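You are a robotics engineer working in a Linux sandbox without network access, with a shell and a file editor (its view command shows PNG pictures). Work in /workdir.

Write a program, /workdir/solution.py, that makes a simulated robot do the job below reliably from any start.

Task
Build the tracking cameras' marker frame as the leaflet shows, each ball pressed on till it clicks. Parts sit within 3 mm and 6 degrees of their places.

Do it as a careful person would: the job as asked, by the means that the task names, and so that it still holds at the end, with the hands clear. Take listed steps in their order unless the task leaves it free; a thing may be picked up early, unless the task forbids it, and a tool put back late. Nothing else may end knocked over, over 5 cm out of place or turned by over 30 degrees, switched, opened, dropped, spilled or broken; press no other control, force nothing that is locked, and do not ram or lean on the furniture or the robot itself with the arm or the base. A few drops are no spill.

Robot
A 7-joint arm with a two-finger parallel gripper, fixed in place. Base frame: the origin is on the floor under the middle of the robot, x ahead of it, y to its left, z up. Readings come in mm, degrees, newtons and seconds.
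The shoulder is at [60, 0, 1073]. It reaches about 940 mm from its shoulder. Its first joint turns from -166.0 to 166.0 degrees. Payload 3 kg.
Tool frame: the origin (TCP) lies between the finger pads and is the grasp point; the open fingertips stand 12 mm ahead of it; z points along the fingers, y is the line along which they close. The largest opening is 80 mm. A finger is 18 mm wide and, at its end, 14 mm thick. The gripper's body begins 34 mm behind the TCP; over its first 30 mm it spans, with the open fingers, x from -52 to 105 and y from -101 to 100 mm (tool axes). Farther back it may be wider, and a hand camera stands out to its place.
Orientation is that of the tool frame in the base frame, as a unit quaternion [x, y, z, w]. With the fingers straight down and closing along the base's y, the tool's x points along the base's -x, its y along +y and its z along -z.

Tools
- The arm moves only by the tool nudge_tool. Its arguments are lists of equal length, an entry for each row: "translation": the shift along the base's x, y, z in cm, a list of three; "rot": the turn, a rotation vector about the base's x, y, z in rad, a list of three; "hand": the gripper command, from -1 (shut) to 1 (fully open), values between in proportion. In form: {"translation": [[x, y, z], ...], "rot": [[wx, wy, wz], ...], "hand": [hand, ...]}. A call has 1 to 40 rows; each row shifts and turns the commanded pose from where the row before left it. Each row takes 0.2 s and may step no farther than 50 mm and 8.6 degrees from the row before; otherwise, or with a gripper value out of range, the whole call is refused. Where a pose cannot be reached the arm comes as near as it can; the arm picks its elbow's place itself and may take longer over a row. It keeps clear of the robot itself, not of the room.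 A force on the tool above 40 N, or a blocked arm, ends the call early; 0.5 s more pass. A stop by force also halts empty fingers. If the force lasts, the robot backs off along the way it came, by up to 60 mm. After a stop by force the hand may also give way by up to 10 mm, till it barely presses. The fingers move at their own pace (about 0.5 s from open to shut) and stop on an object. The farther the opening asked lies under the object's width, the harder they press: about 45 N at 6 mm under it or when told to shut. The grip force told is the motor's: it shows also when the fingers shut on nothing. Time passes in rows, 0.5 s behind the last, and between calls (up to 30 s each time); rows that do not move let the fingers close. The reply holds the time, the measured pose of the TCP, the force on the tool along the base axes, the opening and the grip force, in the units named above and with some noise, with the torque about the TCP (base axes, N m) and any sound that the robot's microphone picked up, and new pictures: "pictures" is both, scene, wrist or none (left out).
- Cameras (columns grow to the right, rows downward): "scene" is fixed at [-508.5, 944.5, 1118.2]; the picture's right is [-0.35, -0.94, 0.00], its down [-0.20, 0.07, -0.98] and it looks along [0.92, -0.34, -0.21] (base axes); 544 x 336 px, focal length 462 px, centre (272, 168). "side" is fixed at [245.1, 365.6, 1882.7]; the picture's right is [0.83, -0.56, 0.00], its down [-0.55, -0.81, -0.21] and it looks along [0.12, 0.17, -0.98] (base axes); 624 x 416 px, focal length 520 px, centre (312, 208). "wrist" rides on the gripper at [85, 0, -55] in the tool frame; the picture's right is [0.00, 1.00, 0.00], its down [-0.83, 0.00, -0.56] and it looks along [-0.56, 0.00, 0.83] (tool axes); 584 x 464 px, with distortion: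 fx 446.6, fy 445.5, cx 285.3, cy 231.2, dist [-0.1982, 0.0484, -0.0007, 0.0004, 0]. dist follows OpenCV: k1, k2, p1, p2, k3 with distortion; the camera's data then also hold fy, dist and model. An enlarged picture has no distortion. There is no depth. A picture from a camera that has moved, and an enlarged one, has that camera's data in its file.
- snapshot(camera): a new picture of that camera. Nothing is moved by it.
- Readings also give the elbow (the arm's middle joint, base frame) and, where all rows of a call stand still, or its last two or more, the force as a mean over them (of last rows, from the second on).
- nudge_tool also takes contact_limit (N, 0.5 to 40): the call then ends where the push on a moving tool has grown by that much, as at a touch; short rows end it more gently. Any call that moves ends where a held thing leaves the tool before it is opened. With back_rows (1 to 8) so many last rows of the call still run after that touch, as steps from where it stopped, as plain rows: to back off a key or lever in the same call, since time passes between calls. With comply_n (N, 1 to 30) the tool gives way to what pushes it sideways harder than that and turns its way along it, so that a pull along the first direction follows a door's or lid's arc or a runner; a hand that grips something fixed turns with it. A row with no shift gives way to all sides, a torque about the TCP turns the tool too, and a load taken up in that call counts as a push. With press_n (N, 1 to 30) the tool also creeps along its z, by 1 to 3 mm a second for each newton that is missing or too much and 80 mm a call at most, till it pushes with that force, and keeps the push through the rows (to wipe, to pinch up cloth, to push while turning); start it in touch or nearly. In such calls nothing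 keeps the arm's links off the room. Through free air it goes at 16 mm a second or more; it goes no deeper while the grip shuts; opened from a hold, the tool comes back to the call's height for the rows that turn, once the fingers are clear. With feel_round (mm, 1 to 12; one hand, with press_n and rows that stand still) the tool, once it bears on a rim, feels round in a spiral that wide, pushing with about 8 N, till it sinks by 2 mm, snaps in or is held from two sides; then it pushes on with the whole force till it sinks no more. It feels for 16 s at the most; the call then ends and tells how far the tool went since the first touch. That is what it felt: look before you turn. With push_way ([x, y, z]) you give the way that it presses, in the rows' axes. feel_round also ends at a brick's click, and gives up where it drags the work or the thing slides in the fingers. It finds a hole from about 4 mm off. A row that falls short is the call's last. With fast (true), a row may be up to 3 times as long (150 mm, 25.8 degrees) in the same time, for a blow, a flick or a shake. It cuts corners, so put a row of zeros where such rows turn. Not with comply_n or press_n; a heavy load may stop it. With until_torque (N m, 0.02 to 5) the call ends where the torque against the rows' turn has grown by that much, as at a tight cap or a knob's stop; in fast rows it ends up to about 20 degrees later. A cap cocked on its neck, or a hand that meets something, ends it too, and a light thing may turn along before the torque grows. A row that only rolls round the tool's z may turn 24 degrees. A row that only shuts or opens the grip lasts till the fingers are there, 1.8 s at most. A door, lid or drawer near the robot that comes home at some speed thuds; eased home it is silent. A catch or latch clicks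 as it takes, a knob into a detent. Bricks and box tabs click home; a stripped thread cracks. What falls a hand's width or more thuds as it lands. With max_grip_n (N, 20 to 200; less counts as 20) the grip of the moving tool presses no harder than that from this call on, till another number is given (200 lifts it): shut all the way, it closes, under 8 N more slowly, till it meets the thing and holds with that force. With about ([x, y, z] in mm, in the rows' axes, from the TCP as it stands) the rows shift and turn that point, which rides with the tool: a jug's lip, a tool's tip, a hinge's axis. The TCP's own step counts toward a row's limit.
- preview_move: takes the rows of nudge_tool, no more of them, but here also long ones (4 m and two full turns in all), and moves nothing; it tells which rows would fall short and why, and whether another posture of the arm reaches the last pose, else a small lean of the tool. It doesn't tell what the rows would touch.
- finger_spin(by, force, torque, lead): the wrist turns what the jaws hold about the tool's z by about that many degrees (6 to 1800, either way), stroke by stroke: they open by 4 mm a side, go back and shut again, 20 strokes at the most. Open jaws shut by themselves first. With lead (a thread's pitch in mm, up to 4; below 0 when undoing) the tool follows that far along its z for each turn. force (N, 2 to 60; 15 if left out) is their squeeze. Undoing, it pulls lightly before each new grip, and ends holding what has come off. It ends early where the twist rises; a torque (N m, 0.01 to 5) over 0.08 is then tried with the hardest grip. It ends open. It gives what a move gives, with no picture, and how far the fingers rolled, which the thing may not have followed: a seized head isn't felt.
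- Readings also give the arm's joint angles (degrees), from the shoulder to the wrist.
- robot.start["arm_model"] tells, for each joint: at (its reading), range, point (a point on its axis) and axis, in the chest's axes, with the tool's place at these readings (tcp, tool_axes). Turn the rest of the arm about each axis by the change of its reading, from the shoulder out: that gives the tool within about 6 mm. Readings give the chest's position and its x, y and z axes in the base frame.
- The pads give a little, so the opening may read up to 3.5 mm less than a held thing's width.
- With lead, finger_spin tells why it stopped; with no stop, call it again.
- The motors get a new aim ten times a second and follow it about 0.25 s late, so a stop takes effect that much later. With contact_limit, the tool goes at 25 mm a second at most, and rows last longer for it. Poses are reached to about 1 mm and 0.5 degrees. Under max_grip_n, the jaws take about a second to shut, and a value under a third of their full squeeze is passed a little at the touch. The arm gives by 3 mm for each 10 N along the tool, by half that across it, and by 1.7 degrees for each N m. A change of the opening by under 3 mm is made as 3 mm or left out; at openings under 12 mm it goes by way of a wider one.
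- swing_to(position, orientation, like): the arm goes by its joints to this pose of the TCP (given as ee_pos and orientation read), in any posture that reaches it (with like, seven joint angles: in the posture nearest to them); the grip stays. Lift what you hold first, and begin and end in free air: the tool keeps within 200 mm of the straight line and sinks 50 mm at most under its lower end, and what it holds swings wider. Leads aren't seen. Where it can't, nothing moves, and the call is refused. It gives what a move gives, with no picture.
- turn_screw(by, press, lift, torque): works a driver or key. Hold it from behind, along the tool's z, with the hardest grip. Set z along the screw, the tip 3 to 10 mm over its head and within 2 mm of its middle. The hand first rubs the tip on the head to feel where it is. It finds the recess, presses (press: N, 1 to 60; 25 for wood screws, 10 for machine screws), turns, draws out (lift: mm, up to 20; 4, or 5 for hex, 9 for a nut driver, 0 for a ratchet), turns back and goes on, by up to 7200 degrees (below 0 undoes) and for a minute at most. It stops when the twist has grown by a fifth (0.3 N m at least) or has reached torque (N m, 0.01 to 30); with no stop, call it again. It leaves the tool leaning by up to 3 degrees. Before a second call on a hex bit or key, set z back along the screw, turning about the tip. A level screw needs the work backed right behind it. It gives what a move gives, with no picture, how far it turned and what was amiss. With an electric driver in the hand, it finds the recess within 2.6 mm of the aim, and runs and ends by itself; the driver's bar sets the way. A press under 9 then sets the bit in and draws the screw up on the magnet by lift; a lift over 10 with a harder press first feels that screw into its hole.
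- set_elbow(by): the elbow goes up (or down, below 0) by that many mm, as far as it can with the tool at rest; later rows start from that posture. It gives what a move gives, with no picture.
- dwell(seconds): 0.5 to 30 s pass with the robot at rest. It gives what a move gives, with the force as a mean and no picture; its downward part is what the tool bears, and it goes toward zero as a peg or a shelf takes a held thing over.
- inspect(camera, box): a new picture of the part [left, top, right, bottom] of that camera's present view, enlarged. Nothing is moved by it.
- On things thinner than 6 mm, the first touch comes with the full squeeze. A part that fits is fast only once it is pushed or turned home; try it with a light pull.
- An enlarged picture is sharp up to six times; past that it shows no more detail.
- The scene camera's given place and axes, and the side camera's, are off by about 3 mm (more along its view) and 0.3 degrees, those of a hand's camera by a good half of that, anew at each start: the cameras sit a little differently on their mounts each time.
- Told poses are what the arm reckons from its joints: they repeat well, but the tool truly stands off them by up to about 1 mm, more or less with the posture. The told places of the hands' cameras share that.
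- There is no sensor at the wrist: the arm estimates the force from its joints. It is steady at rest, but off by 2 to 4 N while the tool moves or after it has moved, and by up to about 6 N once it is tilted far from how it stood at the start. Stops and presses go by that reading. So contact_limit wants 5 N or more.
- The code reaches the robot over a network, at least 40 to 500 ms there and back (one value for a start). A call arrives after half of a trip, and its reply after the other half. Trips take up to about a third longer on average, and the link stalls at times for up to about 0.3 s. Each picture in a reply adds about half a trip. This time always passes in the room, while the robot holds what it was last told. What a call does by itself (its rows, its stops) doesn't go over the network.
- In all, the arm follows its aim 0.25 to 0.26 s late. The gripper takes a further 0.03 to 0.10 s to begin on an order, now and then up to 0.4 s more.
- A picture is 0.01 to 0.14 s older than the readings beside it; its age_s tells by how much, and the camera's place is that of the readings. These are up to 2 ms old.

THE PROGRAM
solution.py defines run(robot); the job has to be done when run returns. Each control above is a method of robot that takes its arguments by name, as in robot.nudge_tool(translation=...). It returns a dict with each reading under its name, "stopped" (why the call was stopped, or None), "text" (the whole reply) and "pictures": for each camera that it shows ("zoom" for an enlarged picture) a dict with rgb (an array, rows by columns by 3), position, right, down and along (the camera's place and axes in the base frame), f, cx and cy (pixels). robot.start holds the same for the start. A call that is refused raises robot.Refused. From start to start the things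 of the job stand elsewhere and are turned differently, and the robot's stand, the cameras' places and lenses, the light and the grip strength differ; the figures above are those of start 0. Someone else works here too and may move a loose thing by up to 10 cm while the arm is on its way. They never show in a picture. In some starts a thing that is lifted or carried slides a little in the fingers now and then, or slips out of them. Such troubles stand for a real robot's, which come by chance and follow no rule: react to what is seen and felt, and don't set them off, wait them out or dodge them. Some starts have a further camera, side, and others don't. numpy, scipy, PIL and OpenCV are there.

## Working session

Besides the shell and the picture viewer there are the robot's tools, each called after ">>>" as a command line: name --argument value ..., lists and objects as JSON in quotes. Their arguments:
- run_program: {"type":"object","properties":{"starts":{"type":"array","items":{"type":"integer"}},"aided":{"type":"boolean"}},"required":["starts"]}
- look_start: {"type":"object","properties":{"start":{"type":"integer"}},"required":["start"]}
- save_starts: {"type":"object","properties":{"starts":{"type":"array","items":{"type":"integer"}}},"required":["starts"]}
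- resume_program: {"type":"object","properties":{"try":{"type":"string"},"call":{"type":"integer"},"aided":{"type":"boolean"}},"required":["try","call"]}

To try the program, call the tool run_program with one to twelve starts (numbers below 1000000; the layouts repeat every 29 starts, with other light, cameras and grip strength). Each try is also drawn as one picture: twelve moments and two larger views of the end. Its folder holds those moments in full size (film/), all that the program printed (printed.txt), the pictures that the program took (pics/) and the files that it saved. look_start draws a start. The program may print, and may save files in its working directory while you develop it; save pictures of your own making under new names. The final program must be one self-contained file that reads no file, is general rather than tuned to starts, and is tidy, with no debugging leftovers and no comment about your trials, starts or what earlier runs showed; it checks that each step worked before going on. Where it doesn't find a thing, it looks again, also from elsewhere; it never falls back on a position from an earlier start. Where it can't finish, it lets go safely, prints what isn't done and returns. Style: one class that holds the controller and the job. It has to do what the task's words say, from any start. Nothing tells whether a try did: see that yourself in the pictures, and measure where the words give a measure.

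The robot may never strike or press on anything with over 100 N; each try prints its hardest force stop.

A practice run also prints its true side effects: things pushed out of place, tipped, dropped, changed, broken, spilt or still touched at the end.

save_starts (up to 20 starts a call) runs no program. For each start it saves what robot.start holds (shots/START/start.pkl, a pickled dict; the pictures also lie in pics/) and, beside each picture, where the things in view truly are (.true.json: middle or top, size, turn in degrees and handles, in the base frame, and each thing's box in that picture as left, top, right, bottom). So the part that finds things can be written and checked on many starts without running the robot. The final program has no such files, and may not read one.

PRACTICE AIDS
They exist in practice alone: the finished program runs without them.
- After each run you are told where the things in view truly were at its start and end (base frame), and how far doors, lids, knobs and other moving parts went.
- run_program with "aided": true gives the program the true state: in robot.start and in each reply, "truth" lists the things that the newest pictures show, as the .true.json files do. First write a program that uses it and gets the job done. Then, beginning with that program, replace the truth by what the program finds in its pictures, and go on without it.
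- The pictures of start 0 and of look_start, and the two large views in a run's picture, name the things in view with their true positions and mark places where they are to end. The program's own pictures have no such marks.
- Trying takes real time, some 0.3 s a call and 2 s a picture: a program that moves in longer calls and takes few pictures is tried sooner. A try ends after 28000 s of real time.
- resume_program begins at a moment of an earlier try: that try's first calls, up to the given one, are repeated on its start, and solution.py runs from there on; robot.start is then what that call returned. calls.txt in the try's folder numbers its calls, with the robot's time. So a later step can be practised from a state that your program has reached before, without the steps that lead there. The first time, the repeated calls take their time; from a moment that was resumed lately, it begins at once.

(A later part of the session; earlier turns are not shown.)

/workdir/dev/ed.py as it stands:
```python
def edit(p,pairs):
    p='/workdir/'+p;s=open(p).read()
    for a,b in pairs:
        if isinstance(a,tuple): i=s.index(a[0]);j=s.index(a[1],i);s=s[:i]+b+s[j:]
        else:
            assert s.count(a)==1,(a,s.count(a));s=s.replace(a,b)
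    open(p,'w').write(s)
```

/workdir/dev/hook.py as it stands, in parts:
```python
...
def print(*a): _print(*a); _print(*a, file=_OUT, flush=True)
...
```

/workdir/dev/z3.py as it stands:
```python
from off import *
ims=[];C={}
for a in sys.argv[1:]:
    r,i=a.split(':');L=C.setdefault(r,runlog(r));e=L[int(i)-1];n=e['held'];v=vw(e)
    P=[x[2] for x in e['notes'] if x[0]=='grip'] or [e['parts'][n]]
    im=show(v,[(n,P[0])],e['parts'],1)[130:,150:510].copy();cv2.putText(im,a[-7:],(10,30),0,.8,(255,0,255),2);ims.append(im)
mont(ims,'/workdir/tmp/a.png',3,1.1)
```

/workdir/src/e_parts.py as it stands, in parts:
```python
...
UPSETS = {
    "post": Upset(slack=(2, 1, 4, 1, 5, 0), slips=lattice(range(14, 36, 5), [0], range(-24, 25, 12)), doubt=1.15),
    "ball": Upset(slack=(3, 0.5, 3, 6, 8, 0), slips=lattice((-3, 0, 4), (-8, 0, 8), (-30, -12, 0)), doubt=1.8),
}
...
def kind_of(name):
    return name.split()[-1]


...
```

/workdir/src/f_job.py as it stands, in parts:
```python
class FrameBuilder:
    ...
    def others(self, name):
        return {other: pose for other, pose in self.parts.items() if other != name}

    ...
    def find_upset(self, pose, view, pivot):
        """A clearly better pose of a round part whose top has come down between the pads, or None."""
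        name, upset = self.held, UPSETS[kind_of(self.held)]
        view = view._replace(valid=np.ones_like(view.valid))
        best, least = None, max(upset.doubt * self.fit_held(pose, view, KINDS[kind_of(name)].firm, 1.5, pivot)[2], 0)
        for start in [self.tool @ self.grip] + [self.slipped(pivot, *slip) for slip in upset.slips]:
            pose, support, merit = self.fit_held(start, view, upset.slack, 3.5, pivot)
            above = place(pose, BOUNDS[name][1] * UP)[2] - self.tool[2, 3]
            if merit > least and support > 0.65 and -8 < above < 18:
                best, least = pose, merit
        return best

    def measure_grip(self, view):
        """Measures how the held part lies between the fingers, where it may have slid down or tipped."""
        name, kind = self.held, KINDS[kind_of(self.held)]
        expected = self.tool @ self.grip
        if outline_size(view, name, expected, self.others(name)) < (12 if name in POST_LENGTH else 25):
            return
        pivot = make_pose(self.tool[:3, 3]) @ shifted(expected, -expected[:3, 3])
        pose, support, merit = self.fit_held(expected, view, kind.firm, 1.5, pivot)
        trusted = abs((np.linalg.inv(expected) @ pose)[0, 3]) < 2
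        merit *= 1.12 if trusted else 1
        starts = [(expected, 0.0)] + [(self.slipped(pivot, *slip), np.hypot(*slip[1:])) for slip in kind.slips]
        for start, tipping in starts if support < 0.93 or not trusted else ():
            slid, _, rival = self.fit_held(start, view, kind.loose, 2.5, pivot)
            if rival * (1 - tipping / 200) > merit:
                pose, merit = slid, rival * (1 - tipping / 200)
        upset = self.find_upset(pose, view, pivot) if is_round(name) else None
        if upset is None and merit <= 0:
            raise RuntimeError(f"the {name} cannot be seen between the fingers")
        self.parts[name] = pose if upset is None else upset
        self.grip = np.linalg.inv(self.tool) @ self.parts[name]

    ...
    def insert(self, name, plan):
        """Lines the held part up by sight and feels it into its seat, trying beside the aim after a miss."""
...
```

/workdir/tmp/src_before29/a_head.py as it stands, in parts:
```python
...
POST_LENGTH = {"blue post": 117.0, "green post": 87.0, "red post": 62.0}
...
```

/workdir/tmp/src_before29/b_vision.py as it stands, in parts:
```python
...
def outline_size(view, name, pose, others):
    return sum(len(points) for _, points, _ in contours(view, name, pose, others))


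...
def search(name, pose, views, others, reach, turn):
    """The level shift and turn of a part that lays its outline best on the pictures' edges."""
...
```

```bash
cd /workdir/dev && python z3.py 031_start112:65 031_start112:67 031_start112:80 031_start112:94 031_start112:96 2>&1 | tail -5; cat ../src/b_vision.py
```

```text
def level_frame(name, pose):
    return level(middle_of(name, pose), yaw_of(pose))


def floor_under(name, pose):
    return min(place(pose, piece.points)[:, 2].min() for piece in MODELS[name])


def resting(name, height, tilt=0.0):
    """A part's pose as it stands, or lies tilted, on a surface at a height."""
    pose = make_pose(turn=(0, tilt, 0))
    return shifted(pose, (height - floor_under(name, pose)) * UP - middle_of(name, pose) * FLAT * (tilt > 0))


def project(view, points, camera=None):
    """The pixels and depths of points."""
    camera = view.camera if camera is None else camera
    local = (points - camera[:3, 3]) @ camera[:3, :3]
    depth = np.maximum(local[..., 2], 1.0)
    return local[..., :2] / depth[..., None] * view.focal + view.centre, depth


def sample(image, pixels):
    pixels = pixels.astype(np.float32)
    return cv2.remap(image, pixels[..., 0], pixels[..., 1], cv2.INTER_LINEAR)


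def entry(piece, pose, eye, points, margin):
    """How far beyond each point its line of sight enters the piece; inf where it misses."""
    inverse = np.linalg.inv(pose)
    eye, points = place(inverse, eye), place(inverse, points)
    rate = unit(points - eye) @ piece.planes[:, :3].T
    crossing = (margin - piece.planes[:, 3] - points @ piece.planes[:, :3].T) / np.where(rate == 0, 1e-9, rate)
    enter = np.where(rate < 0, crossing, -np.inf).max(1)
    leave = np.where(rate >= 0, crossing, np.inf).min(1)
    return np.where(enter < leave, enter, np.inf)


def outline(view, piece, pose):
    """Evenly spaced points of a piece's silhouette, with their outward normals in the picture."""
    pixels, depth = project(view, place(pose, piece.points))
    if depth.min() < 20:
        return np.zeros((0, 3)), np.zeros((0, 2))
    hull = cv2.convexHull(pixels.astype(np.float32), returnPoints=False).ravel()
    hull = np.append(hull, hull[0])
    sides = np.diff(pixels[hull], axis=0)
    lengths = np.linalg.norm(sides, axis=1) + 1e-9
    ends = np.cumsum(lengths)
    stops = np.arange(0.5, ends[-1], max(2.5, 1.2 * view.focal / depth.mean()))
    side = np.searchsorted(ends, stops)
    back = ((ends[side] - stops) / lengths[side])[:, None]
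    points = piece.points[hull[side]] * back + piece.points[hull[side + 1]] * (1 - back)
    normals = sides[side, ::-1] * [1, -1] / lengths[side, None]
    return points, normals * np.sign(dot(normals, pixels[hull[side]] - pixels.mean(0)))


def contours(view, name, pose, others):
    """The edges of a part that a view should show: (tone, points in the part, normals)."""
    eye = view.camera[:3, 3]
    found = []
    for piece in MODELS[name]:
        tone = piece.tone or ("grey" if is_lying(pose) else None)
        if tone is None or (piece.planes is None and pose[:3, 2] @ unit(eye - pose[:3, 3]) < 0.3):
            continue
        points, normals = outline(view, piece, pose)
        if not len(points):
            continue
        spots = place(pose, points)
        keep = sample(view.valid, project(view, spots)[0][None])[0] > 0.99
        if not keep.any():
            continue
        for other, other_pose in {**others, name: pose}.items():
            if np.linalg.norm(middle_of(other, other_pose) - spots.mean(0)) > 260:
                continue
            for cover in MODELS[other]:
                if cover.planes is None or cover is piece or (other == name and piece.planes is None):
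                    continue
                beyond = entry(cover, other_pose, eye, spots, 0.8)
                keep &= np.isinf(beyond) if cover.tone == tone != "dark" else beyond > -3
        if keep.any():
            found.append((tone, points[keep], normals[keep]))
    return found


def outline_size(view, name, pose, others):
    return sum(len(points) for _, points, _ in contours(view, name, pose, others))


def contrast(tone, step):
    """How well a colour step from outside to inside suits a tone; any step suits grey."""
    return 0.7 * np.linalg.norm(step, axis=-1) if tone == "grey" else step @ np.array(TONES[tone])


def find_edges(view, tone, spots, normals, reach):
    """The strongest fall of a tone along each normal: its offset in pixels and its height."""
    pixels, depth = project(view, spots)
    span = int(np.clip(reach * view.focal / depth.mean(), 2.5, 40) * 2)
    steps = np.arange(-span - 3, span + 4) / 2
    lines = pixels[:, None] + steps[None, :, None] * normals[:, None]
    across = normals[:, None, ::-1] * [1, -1]
    profile = sum(sample(view.image, lines + k * across) for k in (-1.5, 0, 1.5)) / 3
    fall = contrast(tone, profile[:, :-4] - profile[:, 4:])
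    best = np.argmax(fall[:, 1:-1], axis=1) + 1
    before, peak, after = (fall[np.arange(len(fall)), best + k] for k in (-1, 0, 1))
    fine = np.clip((after - before) / (2 * np.maximum(2 * peak - before - after, 1e-6)), -0.5, 0.5)
    return steps[best + 2] + fine / 2, np.where(peak >= np.maximum(before, after), peak, 0.0)


def search(name, pose, views, others, reach, turn):
    """The level shift and turn of a part that lays its outline best on the pictures' edges."""
    step = reach / 7
    moves = lattice(np.arange(-7, 8) * step, np.arange(-7, 8) * step, np.linspace(-turn, turn, 7 if turn else 1))
    middle = middle_of(name, pose)
    score = -1e-3 * np.linalg.norm(moves, axis=1)
    for view in views:
        scale = view.focal / project(view, middle)[1]
        blur = max(0.6 * step * scale, 0.7)
        image = cv2.GaussianBlur(view.image, (0, 0), blur)
        for tone, points, normals in contours(view, name, pose, others):
            spots = place(pose, points)
            swing = np.cross(UP, spots - middle) * np.radians(moves[:, 2])[:, None, None]
            pixels = project(view, spots + swing + (moves * FLAT)[:, None])[0]
            fall = contrast(tone, sample(image, pixels - blur * normals) - sample(image, pixels + blur * normals))
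            score += (np.tanh(fall / 0.12) * sample(view.valid, pixels)).sum(1)
    move = moves[np.argmax(score)]
    return level(middle + move * FLAT, move[2]) @ shifted(pose, -middle)


def fit(name, pose, views, others, slack, reach=2.0, pivot=None, camera_slack=(0,) * 6):
    """Fits a part's outline to the edges in the views.

    slack tells how far the pose may be off along and about the axes of the pivot (if none is
    given, level ones in the part's middle), camera_slack the same for the camera's mount. Gives
    the pose, the share of the outline that the pictures bear out, and the mount's correction.
    """
    spread = np.array([*slack, *camera_slack], float)
    free = np.flatnonzero(spread)
    pivot = level_frame(name, pose) if pivot is None else pivot
    on_pivot = np.linalg.inv(pivot) @ pose

    def state(x):
        x = x * spread
        return pivot @ make_pose(x[:3], x[3:6]) @ on_pivot, make_pose(x[6:9], x[9:])

    def misses(x):
        part, mount = state(x)
        return np.concatenate([(dot(project(view, place(part, points), view.camera @ mount)[0], normals)[:, 0]
                                - seen) * size for view, points, normals, seen, size in matches])

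    x = np.zeros(12)
    for span in (reach, 0.6 * reach, 1.0, 0.7):
        part, mount = state(x)
        matches, heights, grain = [], [], []
        for view in views:
            moved = view._replace(camera=view.camera @ mount)
            for tone, points, normals in contours(moved, name, part, others):
                pixels, depth = project(moved, place(part, points))
                offset, height = find_edges(moved, tone, place(part, points), normals, span)
                matches.append((view, points, normals, dot(pixels, normals)[:, 0] + offset, depth / view.focal))
                heights.append(height)
                grain.append(np.maximum(0.5 * depth / view.focal, 0.15))
        if sum(map(len, heights)) < 8:
            return pose, 0.0, np.eye(4)
        heights, grain = np.concatenate(heights), np.concatenate(grain)
        trust = np.clip((heights - 0.02) / 0.06, 0, 1)
        for width in np.array([1.0, 0.5, 0.3, 0.2, 0.2]) * span:
            miss = misses(x)
            weight = trust / (1 + (miss / np.maximum(width, grain)) ** 2) ** 2 / (2 * grain) ** 2
            slopes = np.stack([(misses(x + 1e-3 * np.eye(12)[k]) - miss) / 1e-3 for k in free], 1)
            x[free] -= np.linalg.solve(slopes.T * weight @ slopes + np.eye(len(free)),
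                                       slopes.T @ (weight * miss) + x[free])
    part, mount = state(x)
    return part, float(np.mean((np.abs(misses(x)) < 2.5 * grain) & (heights > 0.03))), mount


def undistorted(picture):
    """A picture as a pinhole camera would take it: image, valid pixels, focal length, centre."""
    image = picture["rgb"].astype(np.float32)
    valid = np.zeros(image.shape[:2], np.float32)
    valid[3:-3, 3:-3] = 1
    focal, centre = picture["f"], np.array([picture["cx"], picture["cy"]])
    if "dist" in picture:
        lens = np.array([[focal, 0, centre[0]], [0, picture["fy"], centre[1]], [0, 0, 1]])
        centre = centre + [40, 25]
        pinhole = np.array([[focal, 0, centre[0]], [0, focal, centre[1]], [0, 0, 1]])
        size = (image.shape[1] + 80, image.shape[0] + 50)
        maps = cv2.initUndistortRectifyMap(lens, np.array(picture["dist"], float), None, pinhole, size, cv2.CV_32FC1)
        image = cv2.remap(image, *maps, cv2.INTER_CUBIC, borderMode=cv2.BORDER_REPLICATE)
        valid = cv2.remap(valid, *maps, cv2.INTER_NEAREST)
    return image, valid, focal, centre


def without(view, points, margin):
    """The view with the hull of some points, and a margin round it, left out."""
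    pixels, depth = project(view, points)
    hull = cv2.convexHull(np.clip(pixels, -8000, 8000).astype(np.int32))
    valid = cv2.fillConvexPoly(view.valid.copy(), hull, 0)
    width = int(np.clip(2 * margin * view.focal / np.median(depth), 1, 200))
    return view._replace(valid=cv2.polylines(valid, [hull], True, 0, width))


def camera_pose(picture):
    pose = make_pose(picture["position"])
    axes = np.column_stack([picture["right"], picture["down"], picture["along"]])
    pose[:3, :3] = Rotation.from_matrix(axes).as_matrix()
    return pose


def table_colour(pictures):
    pixels = np.vstack([picture["rgb"][:330:4, ::4].reshape(-1, 3) for picture in pictures]).astype(np.float32)
    return np.median(pixels[pixels.sum(1) >= np.percentile(pixels.sum(1), 70)], 0)


def make_view(picture, tool, opening, white, mount):
    """A wrist picture, balanced so that the table is white, with the fingers left out."""
    image, valid, focal, centre = undistorted(picture)
    view = View(cv2.GaussianBlur(image / white, (0, 0), 0.6), valid, camera_pose(picture) @ mount, focal, centre)
    for side in (1, -1):
        view = without(view, place(tool, (FINGER + [0, opening / 2, 0]) * [1, side, 1]), 2.5)
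    return view
```

View /workdir/tmp/a.png

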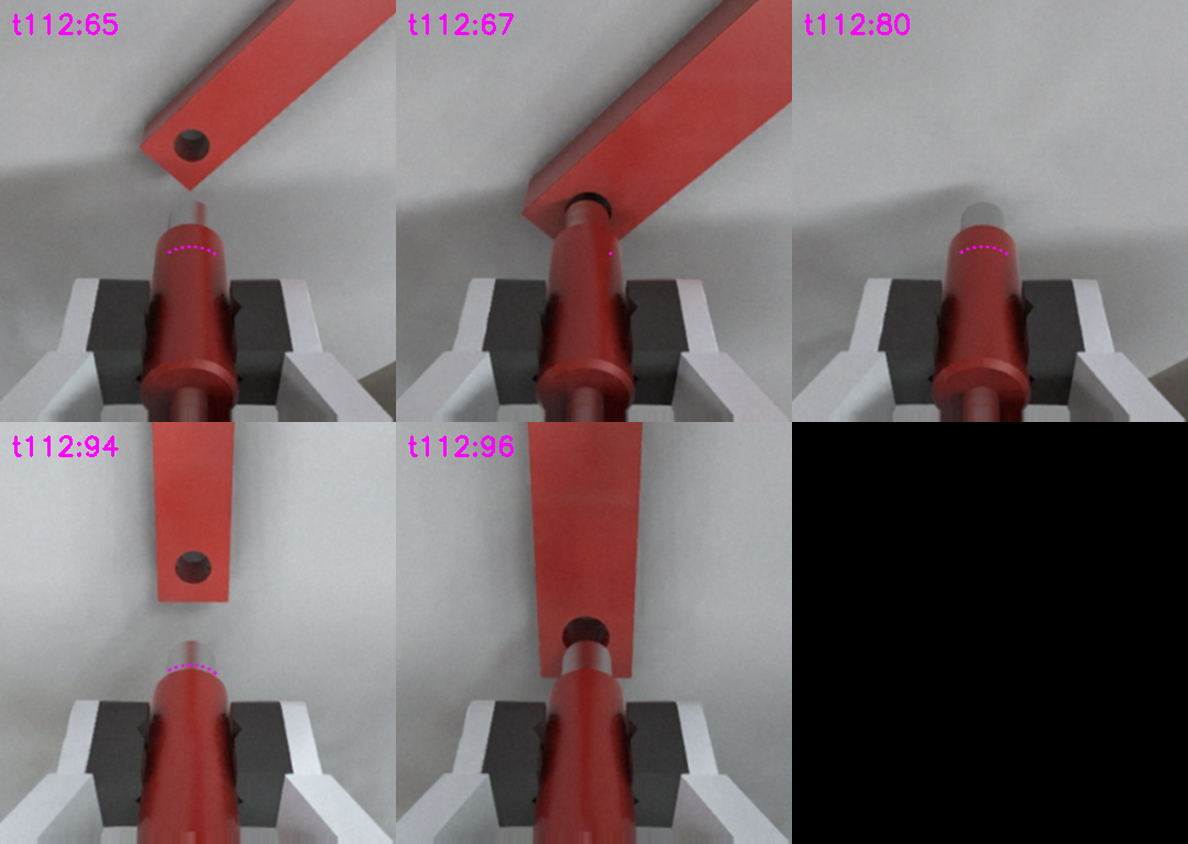

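```bash
cd /workdir/dev && cat t35.py && cat hook.py && cat ../src/a_head.py
```

```text
from off import *
import os
from multiprocessing import Pool
def job(r):
    L=runlog(r);out=[];B=FrameBuilder.__new__(FrameBuilder);last=None
    for i,e in enumerate(L):
        n=e['held']
        if not n or n=="block": last=None;continue
        notes=[x for x in e['notes'] if x[0]=='grip']
        if last is None: B.grip=B.first_grip=e['grip'];last=i
        if not notes: continue
        v=vw(e);B.tool,B.held,B.parts=e['tool'],n,dict(e['parts'])
        P0=e['tool']@B.first_grip;piv=make_pose(e["tool"][:3,3])@shifted(P0,-P0[:3,3])
        def d(Q): D=np.linalg.inv(piv)@Q;return np.r_[D[:3,3],Rotation.from_matrix(D[:3,:3]).as_rotvec(degrees=True)[:2]].round(1)
        old=notes[0][2];t=time.time()
        try: B.measure_grip(v)
        except RuntimeError as x: out.append(f'{r}:{i+1} {x}');continue
        F=B.parts[n];m=(np.linalg.inv(old)@F)[:3,3]
        out.append(f"{'BIG' if np.abs(m).max()>.3 else 'ok'} {r}:{i+1} old {d(old)} new {d(F)} mouth {m.round(1)} {time.time()-t:.1f}s")
    return out
if __name__=='__main__':
    rs=[os.path.basename(p) for a in sys.argv[1:] for p in sorted(glob.glob('/workdir/runs/'+a+'*'))if os.path.exists(p+'/log.pkl')]
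    with Pool(2) as P:
        for o in P.imap(job,rs): print('\n'.join(o))


import pickle as _pk, time as _tm, traceback as _tb
np.set_printoptions(precision=2, suppress=True, linewidth=200)
_LOG = []
FORCE = set()
def _rv(P): return Rotation.from_matrix(P[:3, :3]).as_rotvec(degrees=True)
def _hook(name, before=None, after=None):
    inner = getattr(FrameBuilder, name)
    def outer(self, *a, **k):
        t0 = _tm.process_time(); memo = before(self, *a, **k) if before else None
        r = inner(self, *a, **k)
        if after: after(self, r, memo, _tm.process_time() - t0, *a, **k)
        return r
    setattr(FrameBuilder, name, outer)
_OUT = open('trace.txt', 'w'); _print = print
def print(*a): _print(*a); _print(*a, file=_OUT, flush=True)
def _say(self, *a): _print(f"[{self.reply.get('time', 0):.0f} p{len(_LOG)}]", *a, file=_OUT, flush=True)
_fit = fit; _last = {}
def fit(*a, **k):
    r = _fit(*a, **k); _last['support'] = r[1]; _last['n'] = _last.get('n', 0) + 1; return r
_snap = FrameBuilder.snap
def _snap2(self):
    real = self.robot
    class R:
        def snapshot(_, **k):
            r = real.snapshot(**k); _last['truth'] = r.get('truth'); return r
    self.robot = R()
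    try: r = _snap(self)
    finally: self.robot = real
    _LOG.append(dict(picture={k: v for k, v in r[0].items() if k != 'rgb'}, tool=r[1], width=r[2], parts=dict(self.parts), held=self.held, grip=self.grip, mount=self.mount, white=self.white, table=self.table, truth=_last['truth'], notes=[], built=set(self.built)))
    return r
FrameBuilder.snap = _snap2
def _loc(self, r, memo, dt, name, view, **k):
    views = [view]
    e = np.linalg.inv(memo) @ self.parts[name]; _LOG[-1]['notes'].append(('locate', name, self.parts[name], len(views)))
    _say(self, '   loc', name, len(views), 'd', e[:3, 3], f"{yaw_of(e):.2f} sup {_last['support']:.2f} z {self.parts[name][2, 3] - self.table:.2f}")
_hook('locate', lambda s, n, v, **k: s.parts[n], _loc)
_hook('find_upset', None, lambda s, r, m, dt, *a: r is not None and _say(s, '   UPSET', s.held))
def _gr(self, r, memo, dt, view):
    e = np.linalg.inv(memo[0]) @ self.grip; _LOG[-1]['notes'].append(('grip', self.held, self.parts[self.held], 1))
    _say(self, '   grip', self.held, 'd', e[:3, 3], _rv(e), f"tcp", np.linalg.inv(self.grip)[:3, 3], 'LOOSE' * bool(abs(e[2, 3]) > 1))
_hook('measure_grip', lambda s, v: (s.grip, _last['n']), _gr)
def _st(self, r, memo, dt, goal):
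    _last['steer'] = (np.linalg.inv(goal) @ self.tool @ self.grip)
_hook('trim', None, _st)
def _sk(self, r, memo, dt, distance, give, step=1.2):
    e = _last.pop('steer', None)
    _say(self, f'   sink {r:.1f}/{distance:.1f} lag {self.tool[2, 3] - self.aim[2, 3]:.1f}', 'F', self.reply['contact_force'], 'drift', (self.tool - memo)[:2, 3], *(() if e is None else ('from', e[:3, 3], _rv(e))))
_hook('sink', lambda s, *a, **k: s.tool, _sk)
_hook('press_home', None, lambda s, r, m, dt, goal: _say(s, '   home', r, f'over {s.height_over(goal):.1f}', s.reply['contact_force'], s.reply.get('heard')))
def _pl(tag):
    def f(self, r, memo, dt, *a, **k):
        _say(self, tag, a[:1], a[2:], f'cost {r.cost:.1f} cpu {dt:.1f} grip', r.grip[:3, 3], f'tilt {np.degrees(np.arcsin(r.grip[2, 0])):.0f}', r.way[0][:2, 3], f'{yaw_of(r.way[0]):.0f} ->', r.way[-1][:2, 3], f'{yaw_of(r.way[-1]):.0f}')
    return f
_hook('plan_site', None, _pl('SITE')); _hook('plan_parking', None, _pl('PARK'))
_hook('approach', lambda s, n, p, o: _pl('TAKE')(s, p, 0, 0, n))
_hook('take', None, lambda s, r, m, dt, n, p: _say(s, '   width', s.width, 'F', s.reply['contact_force'], 'q', s.joints.round().astype(int)))
_hook('drag', lambda s, n, p: _say(s, 'DRAG', n))
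_hook('set_down', None, lambda s, r, m, dt, spot: _say(s, 'SET', spot[:3, 3], is_lying(spot)))
def _iv(self, r, memo, dt, views):
    _say(self, f'SURVEY cpu {dt:.1f} table {self.table:.1f}', ' '.join(f"{n[0] + n.split()[-1][0]}{p[0, 3]:.0f},{p[1, 3]:.0f},{p[2, 3] - self.table:.0f}" for n, p in self.parts.items() if n not in self.built))
    _last.setdefault('worlds', []).append((self.table, dict(self.parts), tuple(self.ground), dict(self.robot.start, pictures={'wrist': {k: v for k, v in self.robot.start['pictures']['wrist'].items() if k != 'rgb'}})))
_hook('interpret', None, _iv)
_hook('calibrate', None, lambda s, r, m, dt: _say(s, f"CALIB table {s.table:.2f} sup {_last['support']:.2f} mount", s.mount[:3, 3], _rv(s.mount)))
_hook('swing', None, lambda s, r, m, dt, t, j: (not r or np.abs(s.joints - j).max() > 15) and _say(s, '   swing', r, t[:3, 3], j.round(), s.joints.round()))
def _fc(self, r, memo, dt, corners, step):
    z = [(c @ self.grip)[2, 3] - self.table for c in corners] if self.held else [0]
    _say(self, '   rows', r, len(corners), f'z {np.median(z):.0f}/{max(z):.0f}', 'dq', (self.joints - postures(corners[-1], self.shoulder)[0][0]).round())
_hook('follow_corners', None, _fc)
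def _tru(name): return sorted({(tuple(t['centre']), t['yaw'], t.get('tilt')) for t in _last['truth'] or () if t['name'] == ('marker ball' if name in BALLS else name)})
def _ex(self, r, memo, dt, name):
    p = self.parts[name]; _LOG[-1]['notes'].append(('examine', name, p, 3))
    _say(self, 'EXAM', name, middle_of(name, p), f'yaw {yaw_of(p):.0f} tilt {np.degrees(np.arccos(min(p[2, 2], 1))):.0f} cpu {dt:.0f} TRUE', min(_tru(name) or [((0, 0, 0),)], key=lambda t: np.linalg.norm(t[0] - p[:3, 3])))
_hook('examine', None, _ex)
_rng = np.random.default_rng()
_follow = FrameBuilder.follow
def _follow2(self, way, **k):
    names = [f.name for f in _tb.extract_stack()]
    if self.held in FORCE and 'carry' in names and 'insert' in names and len(way) > 8:
        FORCE.discard(self.held); n = int(_rng.uniform(0.15, 0.95) * len(way)); way = way[:n + 2]
        legs = list(zip([self.aim, *way], way))
        self.read(self.robot.nudge_tool(translation=[((b - a)[:3, 3] / 10).tolist() for a, b in legs], rot=[np.radians(turn_between(a, b)).tolist() for a, b in legs], hand=[-1] * (len(legs) - 3) + [0.1] * 3, pictures='none'))
        self.opening = 50; self.set_opening(0.0); self.aim = self.tool; _say(self, 'FORCED'); self.check_hold()
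    return _follow(self, way, **k)
FrameBuilder.follow = _follow2
_hook('follow', None, lambda s, r, m, dt, w, **k: (not r or s.reply.get('heard') not in (None, 'snap')) and _say(s, '   STOP', s.reply['stopped'], s.reply.get('heard'), s.reply['contact_force'], (s.tool - w[-1])[:3, 3], [l for l in s.reply['text'].split('\n') if 'reach' in l]))
def _ch(self):
    if self.held and self.width < KINDS[kind_of(self.held)].width - 7:
        _say(self, 'DROP', self.held, 'at', (self.tool @ self.grip)[:3, 3], 'from', _last.get('took'), [l for l in self.reply['text'].split('\n') if l.split(':')[0] not in self.robot.start and 'joints allow' not in l], [f.name for f in _tb.extract_stack()[-7:-2] if f.name != 'outer'])
        _last['drop'] = self.held
_hook('check_hold', _ch)
_hook('lift', lambda s: _last.update(took=(s.tool[:3, 3].round(), s.reply['time'])))
def run(robot):
    try: FrameBuilder(robot).build()
    except Exception: print(_tb.format_exc())
    _pk.dump(dict(log=_LOG, worlds=_last.get('worlds')), open('log.pkl', 'wb'))
    print('cpu', round(_tm.process_time()))
"""Builds the tracking cameras' marker frame as its leaflet shows.

Lengths are in mm, angles in degrees; poses are 4 x 4 matrices in the base frame.
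A part's origin lies on its underside: in the middle, or for an arm at the tip of
its dovetail, with x running to its hole.
"""
from collections import namedtuple

import cv2
import numpy as np
from scipy.ndimage import maximum_filter1d
from scipy.spatial import ConvexHull
from scipy.spatial.transform import Rotation

UP = np.array([0.0, 0.0, 1.0])
FLAT = np.array([1.0, 1.0, 0.0])

Piece = namedtuple("Piece", "points planes tone")
View = namedtuple("View", "image valid camera focal centre")


def unit(v):
    return v / np.linalg.norm(v, axis=-1, keepdims=True)


def dot(a, b):
    return (a * b).sum(-1, keepdims=True)


def wrap(angle):
    return (angle + 180.0) % 360.0 - 180.0


def heading(angle):
    a = np.radians(angle)
    return np.stack([np.cos(a), np.sin(a), 0.0 * a], -1)


def make_pose(position=(0, 0, 0), turn=(0, 0, 0)):
    """A pose from a position and a rotation vector."""
    pose = np.eye(4)
    pose[:3, :3] = cv2.Rodrigues(np.radians(np.array(turn, float)))[0]
    pose[:3, 3] = position
    return pose


def level(position, yaw=0.0):
    return make_pose(position, (0, 0, yaw))


def hand_pose(position, yaw, tilt=0.0):
    """Fingers down, the camera towards yaw and raised by tilt."""
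    return level(position, yaw) @ make_pose(turn=(180, 0, 0)) @ make_pose(turn=(0, tilt, 0))


def shifted(pose, shift):
    return make_pose(shift) @ pose


def place(pose, points):
    return np.asarray(points, float) @ pose[:3, :3].T + pose[:3, 3]


def yaw_of(pose):
    return np.degrees(np.arctan2(-pose[0, 1], pose[1, 1]))


def tilt_of(pose):
    return np.degrees(np.arccos(np.clip(pose[2, 2], -1, 1)))


def is_lying(pose):
    return tilt_of(pose) > 40


def turn_between(a, b):
    return Rotation.from_matrix(b[:3, :3] @ a[:3, :3].T).as_rotvec(degrees=True)


def lattice(*axes):
    return np.stack(np.meshgrid(*axes, indexing="ij"), -1).reshape(-1, len(axes)).astype(float)


def solid(points, tone=None):
    planes = np.unique(ConvexHull(points).equations.round(4), axis=0)
    return Piece(np.asarray(points, float), planes, tone)


def ring(radius, height, x=0.0, y=0.0):
    return radius * heading(np.arange(0, 360, 7.5)) + [x, y, height]


def turned(profile, tone=None):
    return solid(np.vstack([ring(radius, height) for radius, height in profile]), tone)


def bar(sections, height, tone, bevel=0.3):
    """A bevelled bar along x, from its sections (x, half width) at both ends."""
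    (x0, w0), (x1, w1) = sections
    return solid([(x, side * w, z)
                  for z, cut in ((0, bevel), (bevel, 0), (height - bevel, 0), (height, bevel))
                  for x, w in ((x0 + cut, w0 - cut), (x1 - cut, w1 - cut))
                  for side in (-1, 1)], tone)


def mark(radius, x, y, height, tone):
    return Piece(ring(radius, height, x, y), None, tone)


THICKNESS = 20.0
HOLDER_HEIGHT = 22.0
SPIGOT = 16.0
STUD = 6.0
BALL_CENTRE = 18.5
ARM_LENGTH = {"red arm": 166.0, "green arm": 126.0}
POST_LENGTH = {"blue post": 117.0, "green post": 87.0, "red post": 62.0}
BALLS = ("first ball", "second ball", "third ball")
HOLE_FROM_END = 14.0
# The tilt of a part that lies on its side. A ball may also rest with its collar in the air.
LYING = {**dict.fromkeys(POST_LENGTH, 90.0), **dict.fromkeys(BALLS, 79.0)}
BALL_TILTS = (79.0, 115.0, 150.0)


def arm_model(name):
    length, tone = ARM_LENGTH[name], name.split()[0]
    return [bar([(0, 12.0), (17, 6.7)], THICKNESS, tone), bar([(17, 13), (length, 13)], THICKNESS, tone),
            mark(6.4, length - HOLE_FROM_END, 0, THICKNESS, "hole in " + tone)]


def post_model(name):
    top = POST_LENGTH[name] - STUD
    return [turned([(8.4, SPIGOT - 0.3), (8.4, top - 1), (7.4, top)], name.split()[0]),
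            turned([(6, 0), (6, SPIGOT)]), turned([(3, top), (3, top + STUD)])]


def ball_model():
    profile = [(12.5 * np.cos(a), BALL_CENTRE + 12.5 * np.sin(a)) for a in np.radians(np.arange(-85, 90, 10))]
    return [turned(profile, "grey"), turned([(7.2, 0), (7.2, 7.2)], "dark")]


MODELS = {
    "block": [bar([(-40, 40), (40, 40)], THICKNESS, "dark"), mark(6.4, 0, 0, THICKNESS, "hole"),
              mark(6, 28, -25, THICKNESS, "red"), mark(6, -25, 28, THICKNESS, "green")],
    "holder": [bar([(-80, 55), (80, 55)], HOLDER_HEIGHT, "wood"), mark(6.4, 55, 30, HOLDER_HEIGHT, "hole")],
    "leaflet": [solid(lattice((-210, 210), (0, 310), (-3, 0)))],
    **{name: arm_model(name) for name in ARM_LENGTH},
    **{name: post_model(name) for name in POST_LENGTH},
    **{name: ball_model() for name in BALLS},
}

# Weights of R, G and B that come out higher on a piece than around it.
TONES = {"red": (0.95, -0.55, -0.55), "green": (-0.55, 0.95, -0.55), "blue": (-0.55, -0.55, 0.95),
         "wood": (1, 0, -1), "dark": (-0.25, -0.25, -0.25), "hole": (-0.33, -0.33, -0.33),
         "hole in red": (-0.7, 0, 0), "hole in green": (0, -0.7, 0)}

FINGER = np.vstack([lattice((-9.5, 9.5), (0, 14), (-9, 12)), lattice((-11, 11), (16, 27), (-34, -26))])

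BOUNDS = {name: np.array([f(np.vstack([piece.points for piece in pieces]), 0) for f in (np.min, np.max)])
          for name, pieces in MODELS.items()}


def middle_of(name, pose):
    return place(pose, BOUNDS[name].mean(0))


def corners_of(name, pose):
    return place(pose, lattice(*BOUNDS[name].T))
```

```bash
cd /workdir && cp -r src tmp/src_before30 && python - <<'E'
import sys
sys.path.insert(0,'dev'); from ed import edit
edit('src/b_vision.py',[('''def camera_pose(picture):''','''def unmasked(view):
    return view._replace(valid=np.ones_like(view.valid))


def camera_pose(picture):''')])
edit('src/f_job.py',[('''        name, upset = self.held, UPSETS[kind_of(self.held)]
        view = view._replace(valid=np.ones_like(view.valid))
''','''        name, upset, view = self.held, UPSETS[kind_of(self.held)], unmasked(view)
'''),
('''        expected = self.tool @ self.grip
        if outline_size(view, name, expected, self.others(name)) < (12 if name in POST_LENGTH else 25):
            return
''','''        expected, others = self.tool @ self.grip, self.others(name)
        if name in POST_LENGTH and outline_size(view, name, expected, others) < 12:
            view = unmasked(view)
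        if outline_size(view, name, expected, others) < (12 if name in POST_LENGTH else 25):
            return
''')])
E
cd dev && time python t35.py 031 030 > ../tmp/t35.txt 2>&1; grep -c '^ok' ../tmp/t35.txt; grep -v '^ok' ../tmp/t35.txt | cut -c1-170 | head -120
```

```text
514
BIG 031_start102:54 old [  0.3  -0.  -34.1   0.    0. ] new [ -0.2  -0.2 -34.1   0.    0. ] mouth [-0.5 -0.1 -0. ] 0.9s
BIG 031_start102:55 old [  0.3  -0.  -34.1   0.   -0. ] new [ -0.2  -0.1 -34.1   0.1   0. ] mouth [-0.5 -0.1 -0. ] 0.9s
BIG 031_start102:56 old [  0.3  -0.  -34.1  -0.   -0. ] new [ -0.1  -0.1 -34.1   0.1   0. ] mouth [-0.4 -0.  -0. ] 0.9s
BIG 031_start104:61 old [  0.7   0.1 -34.1  -0.   -0. ] new [  0.3  -0.3 -34.1  -0.1   0. ] mouth [-0.4 -0.4 -0. ] 1.4s
BIG 031_start104:62 old [  0.7   0.1 -34.1  -0.   -0. ] new [  0.3  -0.3 -34.1  -0.1   0. ] mouth [-0.4 -0.4  0. ] 1.4s
BIG 031_start104:63 old [  0.7   0.1 -34.1  -0.   -0. ] new [  0.3  -0.3 -34.1  -0.1   0. ] mouth [-0.4 -0.3 -0. ] 1.3s
BIG 031_start111:62 old [  0.4   0.2 -34.6   0.   -0. ] new [  0.1   0.3 -34.6   0.    0. ] mouth [-0.3  0.1  0. ] 1.4s
BIG 031_start111:63 old [  0.4   0.2 -34.6  -0.   -0. ] new [  0.1   0.3 -34.6   0.1   0. ] mouth [-0.3  0.1  0. ] 1.3s
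BIG 031_start112:65 old [ -0.    0.1 -34.7   0.    0. ] new [ -0.1   0.4 -43.7   0.2   0. ] mouth [-0.1  0.3 -9. ] 1.0s
BIG 031_start112:66 old [ -0.    0.1 -34.7  -0.    0. ] new [ -0.1   0.4 -43.7   0.2   0. ] mouth [-0.1  0.3 -9. ] 0.9s
BIG 031_start112:67 old [ -0.    0.1 -34.7   0.    0. ] new [ -0.2   0.4 -43.7   0.3   0. ] mouth [-0.1  0.4 -9. ] 0.9s
BIG 031_start112:68 old [ -0.    0.1 -34.7   0.   -0. ] new [ -0.2   0.4 -43.7   0.3   0. ] mouth [-0.1  0.3 -9. ] 0.9s
BIG 031_start112:69 old [ -0.    0.1 -34.7  -0.   -0. ] new [ -0.3   0.4 -43.7   0.2   0. ] mouth [-0.3  0.3 -9. ] 0.9s
BIG 031_start112:70 old [ -0.    0.1 -34.7  -0.    0. ] new [ -0.9   0.5 -44.3   0.4   0.3] mouth [-0.8  0.4 -9.6] 0.9s
BIG 031_start112:71 old [ -0.    0.1 -34.7   0.   -0. ] new [ -0.2   0.3 -44.    0.1   0. ] mouth [-0.1  0.2 -9.3] 0.9s
BIG 031_start112:72 old [ -0.    0.1 -34.7  -0.   -0. ] new [ -0.3   0.4 -44.    0.2   0. ] mouth [-0.3  0.3 -9.3] 1.1s
BIG 031_start112:73 old [ -0.    0.1 -34.7   0.   -0. ] new [  1.1   0.3 -44.9   0.1  -3.5] mouth [  1.1   0.2 -10.2] 1.0s
BIG 031_start112:74 old [ -0.    0.1 -34.7   0.   -0. ] new [  0.5   0.2 -43.6  -0.    0. ] mouth [ 0.5  0.1 -8.9] 0.8s
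BIG 031_start112:75 old [ -0.    0.1 -34.7   0.   -0. ] new [ -0.1   0.3 -43.9   0.1   0. ] mouth [-0.   0.2 -9.2] 0.9s
BIG 031_start112:76 old [ -0.    0.1 -34.7  -0.    0. ] new [ -1.6   0.4 -44.1   0.3   1.5] mouth [-1.5  0.4 -9.4] 0.9s
BIG 031_start112:77 old [ -0.    0.1 -34.7  -0.    0. ] new [ -1.6   0.4 -44.1   0.3   1.5] mouth [-1.5  0.3 -9.4] 0.9s
BIG 031_start112:78 old [ -0.    0.1 -34.7   0.   -0. ] new [ -1.6   0.4 -43.9   0.3   1.5] mouth [-1.5  0.3 -9.3] 0.9s
BIG 031_start112:79 old [ -0.    0.1 -34.7   0.   -0. ] new [ -1.5   0.4 -43.9   0.3   1.5] mouth [-1.5  0.3 -9.3] 0.9s
BIG 031_start112:80 old [ -0.    0.1 -34.7  -0.    0. ] new [ -1.2   0.3 -43.9   0.3   1.5] mouth [-1.1  0.2 -9.3] 0.5s
BIG 031_start112:94 old [  1.1   0.2 -34.4   0.   -0. ] new [  0.2   0.2 -34.4   0.    0. ] mouth [-1.  -0.1 -0. ] 0.9s
BIG 031_start112:95 old [  1.1   0.2 -34.4  -0.    0. ] new [  0.2   0.2 -34.4   0.    0. ] mouth [-1. -0.  0.] 1.0s
BIG 031_start112:96 old [  1.1   0.2 -34.4   0.    0. ] new [  0.2   0.2 -34.4   0.1   0. ] mouth [-1. -0.  0.] 0.9s
BIG 031_start113:65 old [  0.3  -0.4 -33.4   0.    0. ] new [  0.1  -0.  -33.4   0.    0. ] mouth [-0.2  0.4 -0. ] 0.8s
BIG 031_start113:66 old [  0.3  -0.4 -33.4   0.    0. ] new [  0.1  -0.  -33.4   0.    0. ] mouth [-0.2  0.4 -0. ] 0.9s
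BIG 031_start113:67 old [  0.3  -0.4 -33.4   0.    0. ] new [  0.1  -0.1 -33.4   0.    0. ] mouth [-0.2  0.3 -0. ] 0.9s
BIG 031_start114:52 old [ -0.6   0.6 -34.1  -0.    0. ] new [ -0.5  -0.4 -34.1  -0.1   0. ] mouth [ 0.1 -1.  -0. ] 1.0s
BIG 031_start114:53 old [ -0.6   0.6 -34.1   0.   -0. ] new [ -0.4  -0.4 -34.1  -0.1   0. ] mouth [ 0.2 -1.  -0. ] 1.7s
BIG 031_start114:54 old [ -0.6   0.6 -34.1  -0.   -0. ] new [ 10.3   0.4 -42.8   0.6 -12. ] mouth [10.9 -0.3 -8.7] 1.2s
BIG 031_start115:64 old [  0.1   0.3 -33.8   0.    0. ] new [  0.4  -0.4 -33.8   0.1   0. ] mouth [ 0.3 -0.7  0. ] 1.2s
BIG 031_start115:65 old [  0.1   0.3 -33.8  -0.   -0. ] new [  0.4  -0.3 -33.8   0.2   0. ] mouth [ 0.3 -0.7  0. ] 0.9s
BIG 031_start115:66 old [  0.1   0.3 -33.8  -0.    0. ] new [  0.5  -0.3 -33.8   0.3   0. ] mouth [ 0.4 -0.7 -0. ] 0.8s
BIG 031_start117:62 old [  0.3   0.4 -34.1  -0.    0. ] new [  0.5  -0.8 -34.1   0.    0. ] mouth [ 0.2 -1.2  0. ] 1.2s
BIG 031_start117:63 old [  0.3   0.4 -34.1  -0.    0. ] new [  0.5  -0.8 -34.1   0.    0. ] mouth [ 0.2 -1.2  0. ] 1.0s
BIG 031_start117:64 old [  0.3   0.4 -34.1   0.   -0. ] new [  0.6  -0.8 -34.1   0.    0. ] mouth [ 0.3 -1.2  0. ] 1.0s
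BIG 031_start118:65 old [  0.4  -0.3 -33.9  -0.    0. ] new [  0.4   0.1 -33.9   0.1  -0. ] mouth [-0.   0.4 -0. ] 0.8s
BIG 031_start118:66 old [  0.4  -0.3 -33.9   0.   -0. ] new [  0.4   0.1 -33.9   0.1  -0. ] mouth [-0.   0.4 -0. ] 0.7s
BIG 031_start118:67 old [  0.4  -0.3 -33.9   0.   -0. ] new [  0.4   0.1 -33.9   0.1   0. ] mouth [-0.   0.5 -0. ] 0.8s
BIG 031_start119:52 old [  0.2  -0.2 -34.3  -0.   -0. ] new [ -0.1  -0.1 -34.3  -0.    0. ] mouth [-0.3  0.1  0. ] 1.4s
BIG 031_start119:53 old [  0.2  -0.2 -34.3   0.   -0. ] new [  0.2  -0.  -33.8  -0.    0. ] mouth [0.  0.1 0.5] 1.3s
BIG 031_start119:54 old [  0.2  -0.2 -34.3   0.   -0. ] new [  0.2  -0.  -33.8   0.    0. ] mouth [0.  0.1 0.5] 1.3s
BIG 030_start100:87 old [  0.   -0.5 -34.3   0.    0. ] new [ -0.3  -0.1 -34.3  -0.    0. ] mouth [-0.4  0.4  0. ] 0.8s
BIG 030_start100:88 old [  0.   -0.5 -34.3   0.    0. ] new [ -0.3  -0.1 -34.3   0.    0. ] mouth [-0.4  0.4  0. ] 0.8s
BIG 030_start100:89 old [  0.   -0.5 -34.3   0.    0. ] new [ -0.3  -0.1 -34.3   0.    0. ] mouth [-0.3  0.4 -0. ] 0.8s
BIG 030_start101:77 old [ -0.1  -0.6 -34.3  -0.    0. ] new [  0.2   0.  -34.3   0.    0. ] mouth [ 0.4  0.6 -0. ] 0.9s
BIG 030_start101:78 old [ -0.1  -0.6 -34.3  -0.    0. ] new [  0.2   0.  -34.3   0.    0. ] mouth [ 0.4  0.6 -0. ] 0.8s
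BIG 030_start101:79 old [ -0.1  -0.6 -34.3   0.    0. ] new [  0.3   0.  -34.3   0.    0. ] mouth [ 0.4  0.6 -0. ] 0.8s
BIG 030_start102:40 old [  32.5   -2.3 -101.9   -0.9  -16.5] new [  31.8   -3.1 -112.8   -1.5  -12. ] mouth [ -3.8  -0.6 -10.3] 0.9s
BIG 030_start102:41 old [  34.3   -2.5 -107.3   -1.   -16.5] new [  31.7   -3.  -112.9   -1.6  -12. ] mouth [-4.1 -0.4 -4.6] 0.6s
BIG 030_start102:42 old [  34.7   -2.4 -106.    -1.   -16.9] new [  31.7   -3.  -112.9   -1.6  -12. ] mouth [-4.9 -0.4 -5.8] 0.6s
BIG 030_start102:43 old [  35.1   -3.2 -103.3   -1.5  -17.7] new [  31.6   -3.8 -111.2   -2.   -12. ] mouth [-5.8 -0.4 -6.5] 0.9s
BIG 030_start102:44 old [ 35.4  -2.1 -99.5  -1.5 -18.4] new [  32.3   -1.8 -105.    -1.   -12.4] mouth [-4.7  0.5 -4.2] 0.9s
BIG 030_start102:45 old [   5.4   -1.8 -104.    -0.4   -0. ] new [ 32.9   1.1 -98.4   0.7 -13.7] mouth [27.6  2.9  5.6] 0.9s
BIG 030_start102:46 old [   5.4   -2.3 -104.    -0.6   -0. ] new [ 33.2   0.8 -98.4   0.5 -13.6] mouth [27.8  3.1  5.6] 0.7s
BIG 030_start102:47 old [   5.3   -2.6 -104.    -0.9   -0. ] new [ 33.1   0.6 -98.4   0.4 -13.6] mouth [27.8  3.1  5.6] 0.6s
BIG 030_start102:48 old [   5.4   -2.8 -104.    -1.2   -0. ] new [ 33.1   0.5 -98.4   0.3 -13.6] mouth [27.7  3.3  5.6] 0.6s
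BIG 030_start102:49 old [   5.5   -3.  -103.9   -1.3   -0. ] new [ 33.1   0.4 -98.4   0.3 -13.6] mouth [27.7  3.3  5.6] 0.6s
BIG 030_start102:50 old [   5.5   -3.1 -103.9   -1.4   -0. ] new [ 33.1   0.2 -98.4   0.2 -13.6] mouth [27.5  3.3  5.6] 0.7s
BIG 030_start102:51 old [   5.6   -3.2 -103.9   -1.5   -0. ] new [ 33.    0.2 -98.4   0.2 -13.6] mouth [27.4  3.3  5.6] 0.7s
BIG 030_start102:52 old [   5.7   -3.3 -103.9   -1.6   -0. ] new [ 33.    0.1 -98.4   0.1 -13.6] mouth [27.3  3.3  5.6] 0.6s
BIG 030_start102:53 old [   5.7   -3.3 -103.9   -1.5   -0. ] new [ 33.1   0.1 -98.4   0.1 -13.6] mouth [27.3  3.2  5.6] 0.5s
BIG 030_start102:54 old [   5.8   -3.3 -103.9   -1.6   -0. ] new [ 33.    0.  -98.4   0.1 -13.6] mouth [27.2  3.2  5.6] 0.5s
BIG 030_start102:55 old [   5.8   -3.1 -103.9   -1.4   -0. ] new [ 32.7  -0.  -98.5   0.1 -13.6] mouth [26.8  3.   5.5] 0.8s
BIG 030_start102:103 old [  0.1   0.2 -33.7   0.   -0. ] new [  0.1  -0.2 -33.7   0.    0. ] mouth [-0.  -0.4  0. ] 0.8s
BIG 030_start102:104 old [  0.1   0.2 -33.7  -0.    0. ] new [  0.1  -0.1 -33.7   0.1   0. ] mouth [-0.  -0.4 -0. ] 0.7s
BIG 030_start102:105 old [  0.1   0.2 -33.7   0.   -0. ] new [  0.2  -0.1 -33.7   0.1   0. ] mouth [ 0.1 -0.3 -0. ] 0.6s
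BIG 030_start103:66 old [ -0.9   0.2 -33.2   0.    0. ] new [ -0.   -0.4 -33.2   0.1  -0. ] mouth [ 0.8 -0.6  0. ] 0.7s
BIG 030_start103:67 old [ -0.9   0.2 -33.2   0.   -0. ] new [ -0.   -0.4 -33.2   0.1   0. ] mouth [ 0.9 -0.6 -0. ] 0.6s
BIG 030_start103:68 old [ -0.9   0.2 -33.2  -0.    0. ] new [ 11.2  -0.9 -44.1  -0.3 -11.5] mouth [ 12.1  -1.1 -10.8] 0.6s

BIG 030_start105:55 old [  0.3   0.3 -33.5   0.   -0. ] new [  0.2  -0.9 -33.5  -0.    0. ] mouth [-0.1 -1.1 -0. ] 1.1s
BIG 030_start105:56 old [  0.3   0.3 -33.5   0.    0. ] new [  0.2  -0.9 -33.5  -0.    0. ] mouth [-0.1 -1.1 -0. ] 1.0s
BIG 030_start105:57 old [  0.3   0.3 -33.5   0.    0. ] new [  0.3  -0.8 -40.4   0.    0. ] mouth [-0.  -1.1 -6.9] 1.1s
BIG 030_start106:52 old [  0.6   0.4 -33.5   0.   -0. ] new [  0.5  -0.1 -33.5  -0.1   0. ] mouth [-0.1 -0.5 -0. ] 0.9s
BIG 030_start106:53 old [  0.6   0.4 -33.5   0.    0. ] new [  0.6  -0.1 -32.7  -0.1   0. ] mouth [-0.  -0.5  0.9] 1.0s
BIG 030_start106:54 old [  0.6   0.4 -33.5   0.    0. ] new [  0.7  -0.1 -32.5  -0.1   0. ] mouth [ 0.1 -0.5  1. ] 0.8s
BIG 030_start107:25 old [ -0.2   0.3 -33.5  -0.   -0. ] new [ -0.6  -0.5 -33.5  -0.1   0. ] mouth [-0.4 -0.8 -0. ] 1.3s
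BIG 030_start107:65 old [ -0.1   0.4 -34.3   0.   -0. ] new [  0.3  -0.4 -34.3   0.1   0. ] mouth [ 0.4 -0.9  0. ] 1.3s
BIG 030_start107:66 old [ -0.1   0.4 -34.3  -0.    0. ] new [  0.3  -0.4 -34.3   0.1   0. ] mouth [ 0.4 -0.9  0. ] 1.0s
BIG 030_start107:67 old [ -0.1   0.4 -34.3  -0.    0. ] new [  0.2  -0.5 -34.3   0.1   0. ] mouth [ 0.3 -0.9  0. ] 0.9s
BIG 030_start108:25 old [  0.    0.1 -34.4  -0.    0. ] new [ -0.2  -0.3 -34.4   0.1   0. ] mouth [-0.2 -0.4  0. ] 1.5s
BIG 030_start108:68 old [  0.1  -0.  -34.    0.    0. ] new [  0.2  -0.4 -34.    0.1   0. ] mouth [ 0.1 -0.3 -0. ] 1.3s
BIG 030_start108:69 old [  0.1  -0.  -34.   -0.   -0. ] new [  0.2  -0.3 -34.    0.1   0. ] mouth [ 0.1 -0.3 -0. ] 1.2s
BIG 030_start108:70 old [  0.1  -0.  -34.   -0.   -0. ] new [  0.3  -0.4 -34.    0.1   0. ] mouth [ 0.2 -0.3 -0. ] 1.2s
BIG 030_start109:62 old [ -0.    0.7 -34.4  -0.    0. ] new [ -0.4  -0.4 -34.4   0.    0. ] mouth [-0.3 -1.2  0. ] 0.6s
BIG 030_start109:63 old [ -0.    0.7 -34.4   0.    0. ] new [ -0.4  -0.4 -34.4   0.    0. ] mouth [-0.3 -1.2  0. ] 0.9s
BIG 030_start109:64 old [ -0.    0.7 -34.4   0.   -0. ] new [ -0.4  -0.5 -34.4   0.    0. ] mouth [-0.4 -1.2  0. ] 0.6s
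BIG 030_start99:52 old [  0.2   0.3 -34.5  -0.   -0. ] new [ -0.   -0.4 -34.5   0.    0. ] mouth [-0.2 -0.7  0. ] 1.3s
BIG 030_start99:53 old [  0.2   0.3 -34.5   0.    0. ] new [ -0.   -0.4 -34.5   0.1   0. ] mouth [-0.2 -0.7 -0. ] 1.5s
BIG 030_start99:54 old [  0.2   0.3 -34.5   0.    0. ] new [  0.2  -0.5 -34.5   0.    0. ] mouth [ 0.  -0.8 -0. ] 1.5s
real	4m41.783s
user	8m58.044s
sys	0m1.033s
```

```bash
cd /workdir && python - <<'E'
import sys
sys.path.insert(0,'dev'); from ed import edit
edit('src/f_job.py',[('''        expected, others = self.tool @ self.grip, self.others(name)
        if name in POST_LENGTH and outline_size(view, name, expected, others) < 12:
            view = unmasked(view)
        if outline_size(view, name, expected, others) < (12 if name in POST_LENGTH else 25):
            return
''','''        expected, short = self.tool @ self.grip, name == min(POST_LENGTH, key=POST_LENGTH.get)
        if outline_size(view, name, expected, self.others(name)) < (7 if short else 12 if name in POST_LENGTH else 25):
            return
        view = unmasked(view) if short else view
''')])
E
cd dev && sed -e 's/if not n or n=="block"/if n!="red post"/' t35.py > t40.py && time python t40.py 031 030 029 028 027 026 > ../tmp/t35.txt 2>&1; grep -c '^ok' ../tmp/t35.txt; grep -v '^ok' ../tmp/t35.txt | cut -c1-170 | python -c "
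import sys,re
for l in sys.stdin:
    m=re.search(r'mouth \[(.*?)\]',l)
    if not m: print(l.strip()) if l.strip() else 0; continue
    v=[abs(float(x)) for x in m.group(1).split()]
    if max(v)>1.3: print(l.strip())
"
```

```text
123
BIG 031_start112:65 old [ -0.    0.1 -34.7   0.    0. ] new [ -0.1   0.4 -43.7   0.2   0. ] mouth [-0.1  0.3 -9. ] 0.6s
BIG 031_start112:66 old [ -0.    0.1 -34.7  -0.    0. ] new [ -0.1   0.4 -43.7   0.2   0. ] mouth [-0.1  0.3 -9. ] 0.6s
BIG 031_start112:80 old [ -0.    0.1 -34.7  -0.    0. ] new [ -0.5   0.3 -43.7   0.2   0. ] mouth [-0.4  0.2 -9. ] 0.8s
029_start87:78 the red post cannot be seen between the fingers
BIG 029_start95:52 old [  0.4   0.8 -34.1   0.    0. ] new [ -0.4  -0.7 -34.1   0.    0. ] mouth [-0.8 -1.5  0. ] 1.1s
BIG 029_start95:53 old [  0.4   0.8 -34.1  -0.    0. ] new [ -0.4  -0.7 -34.1   0.1   0. ] mouth [-0.8 -1.5  0. ] 0.9s
028_start72:64 the red post cannot be seen between the fingers
BIG 027_start63:67 old [ -0.8  -0.1 -42.4   0.    0. ] new [  0.3  -0.1 -40.9  -0.1   0. ] mouth [1.1 0.  1.6] 0.8s
real	1m0.250s
user	1m57.543s
sys	0m0.872s
```

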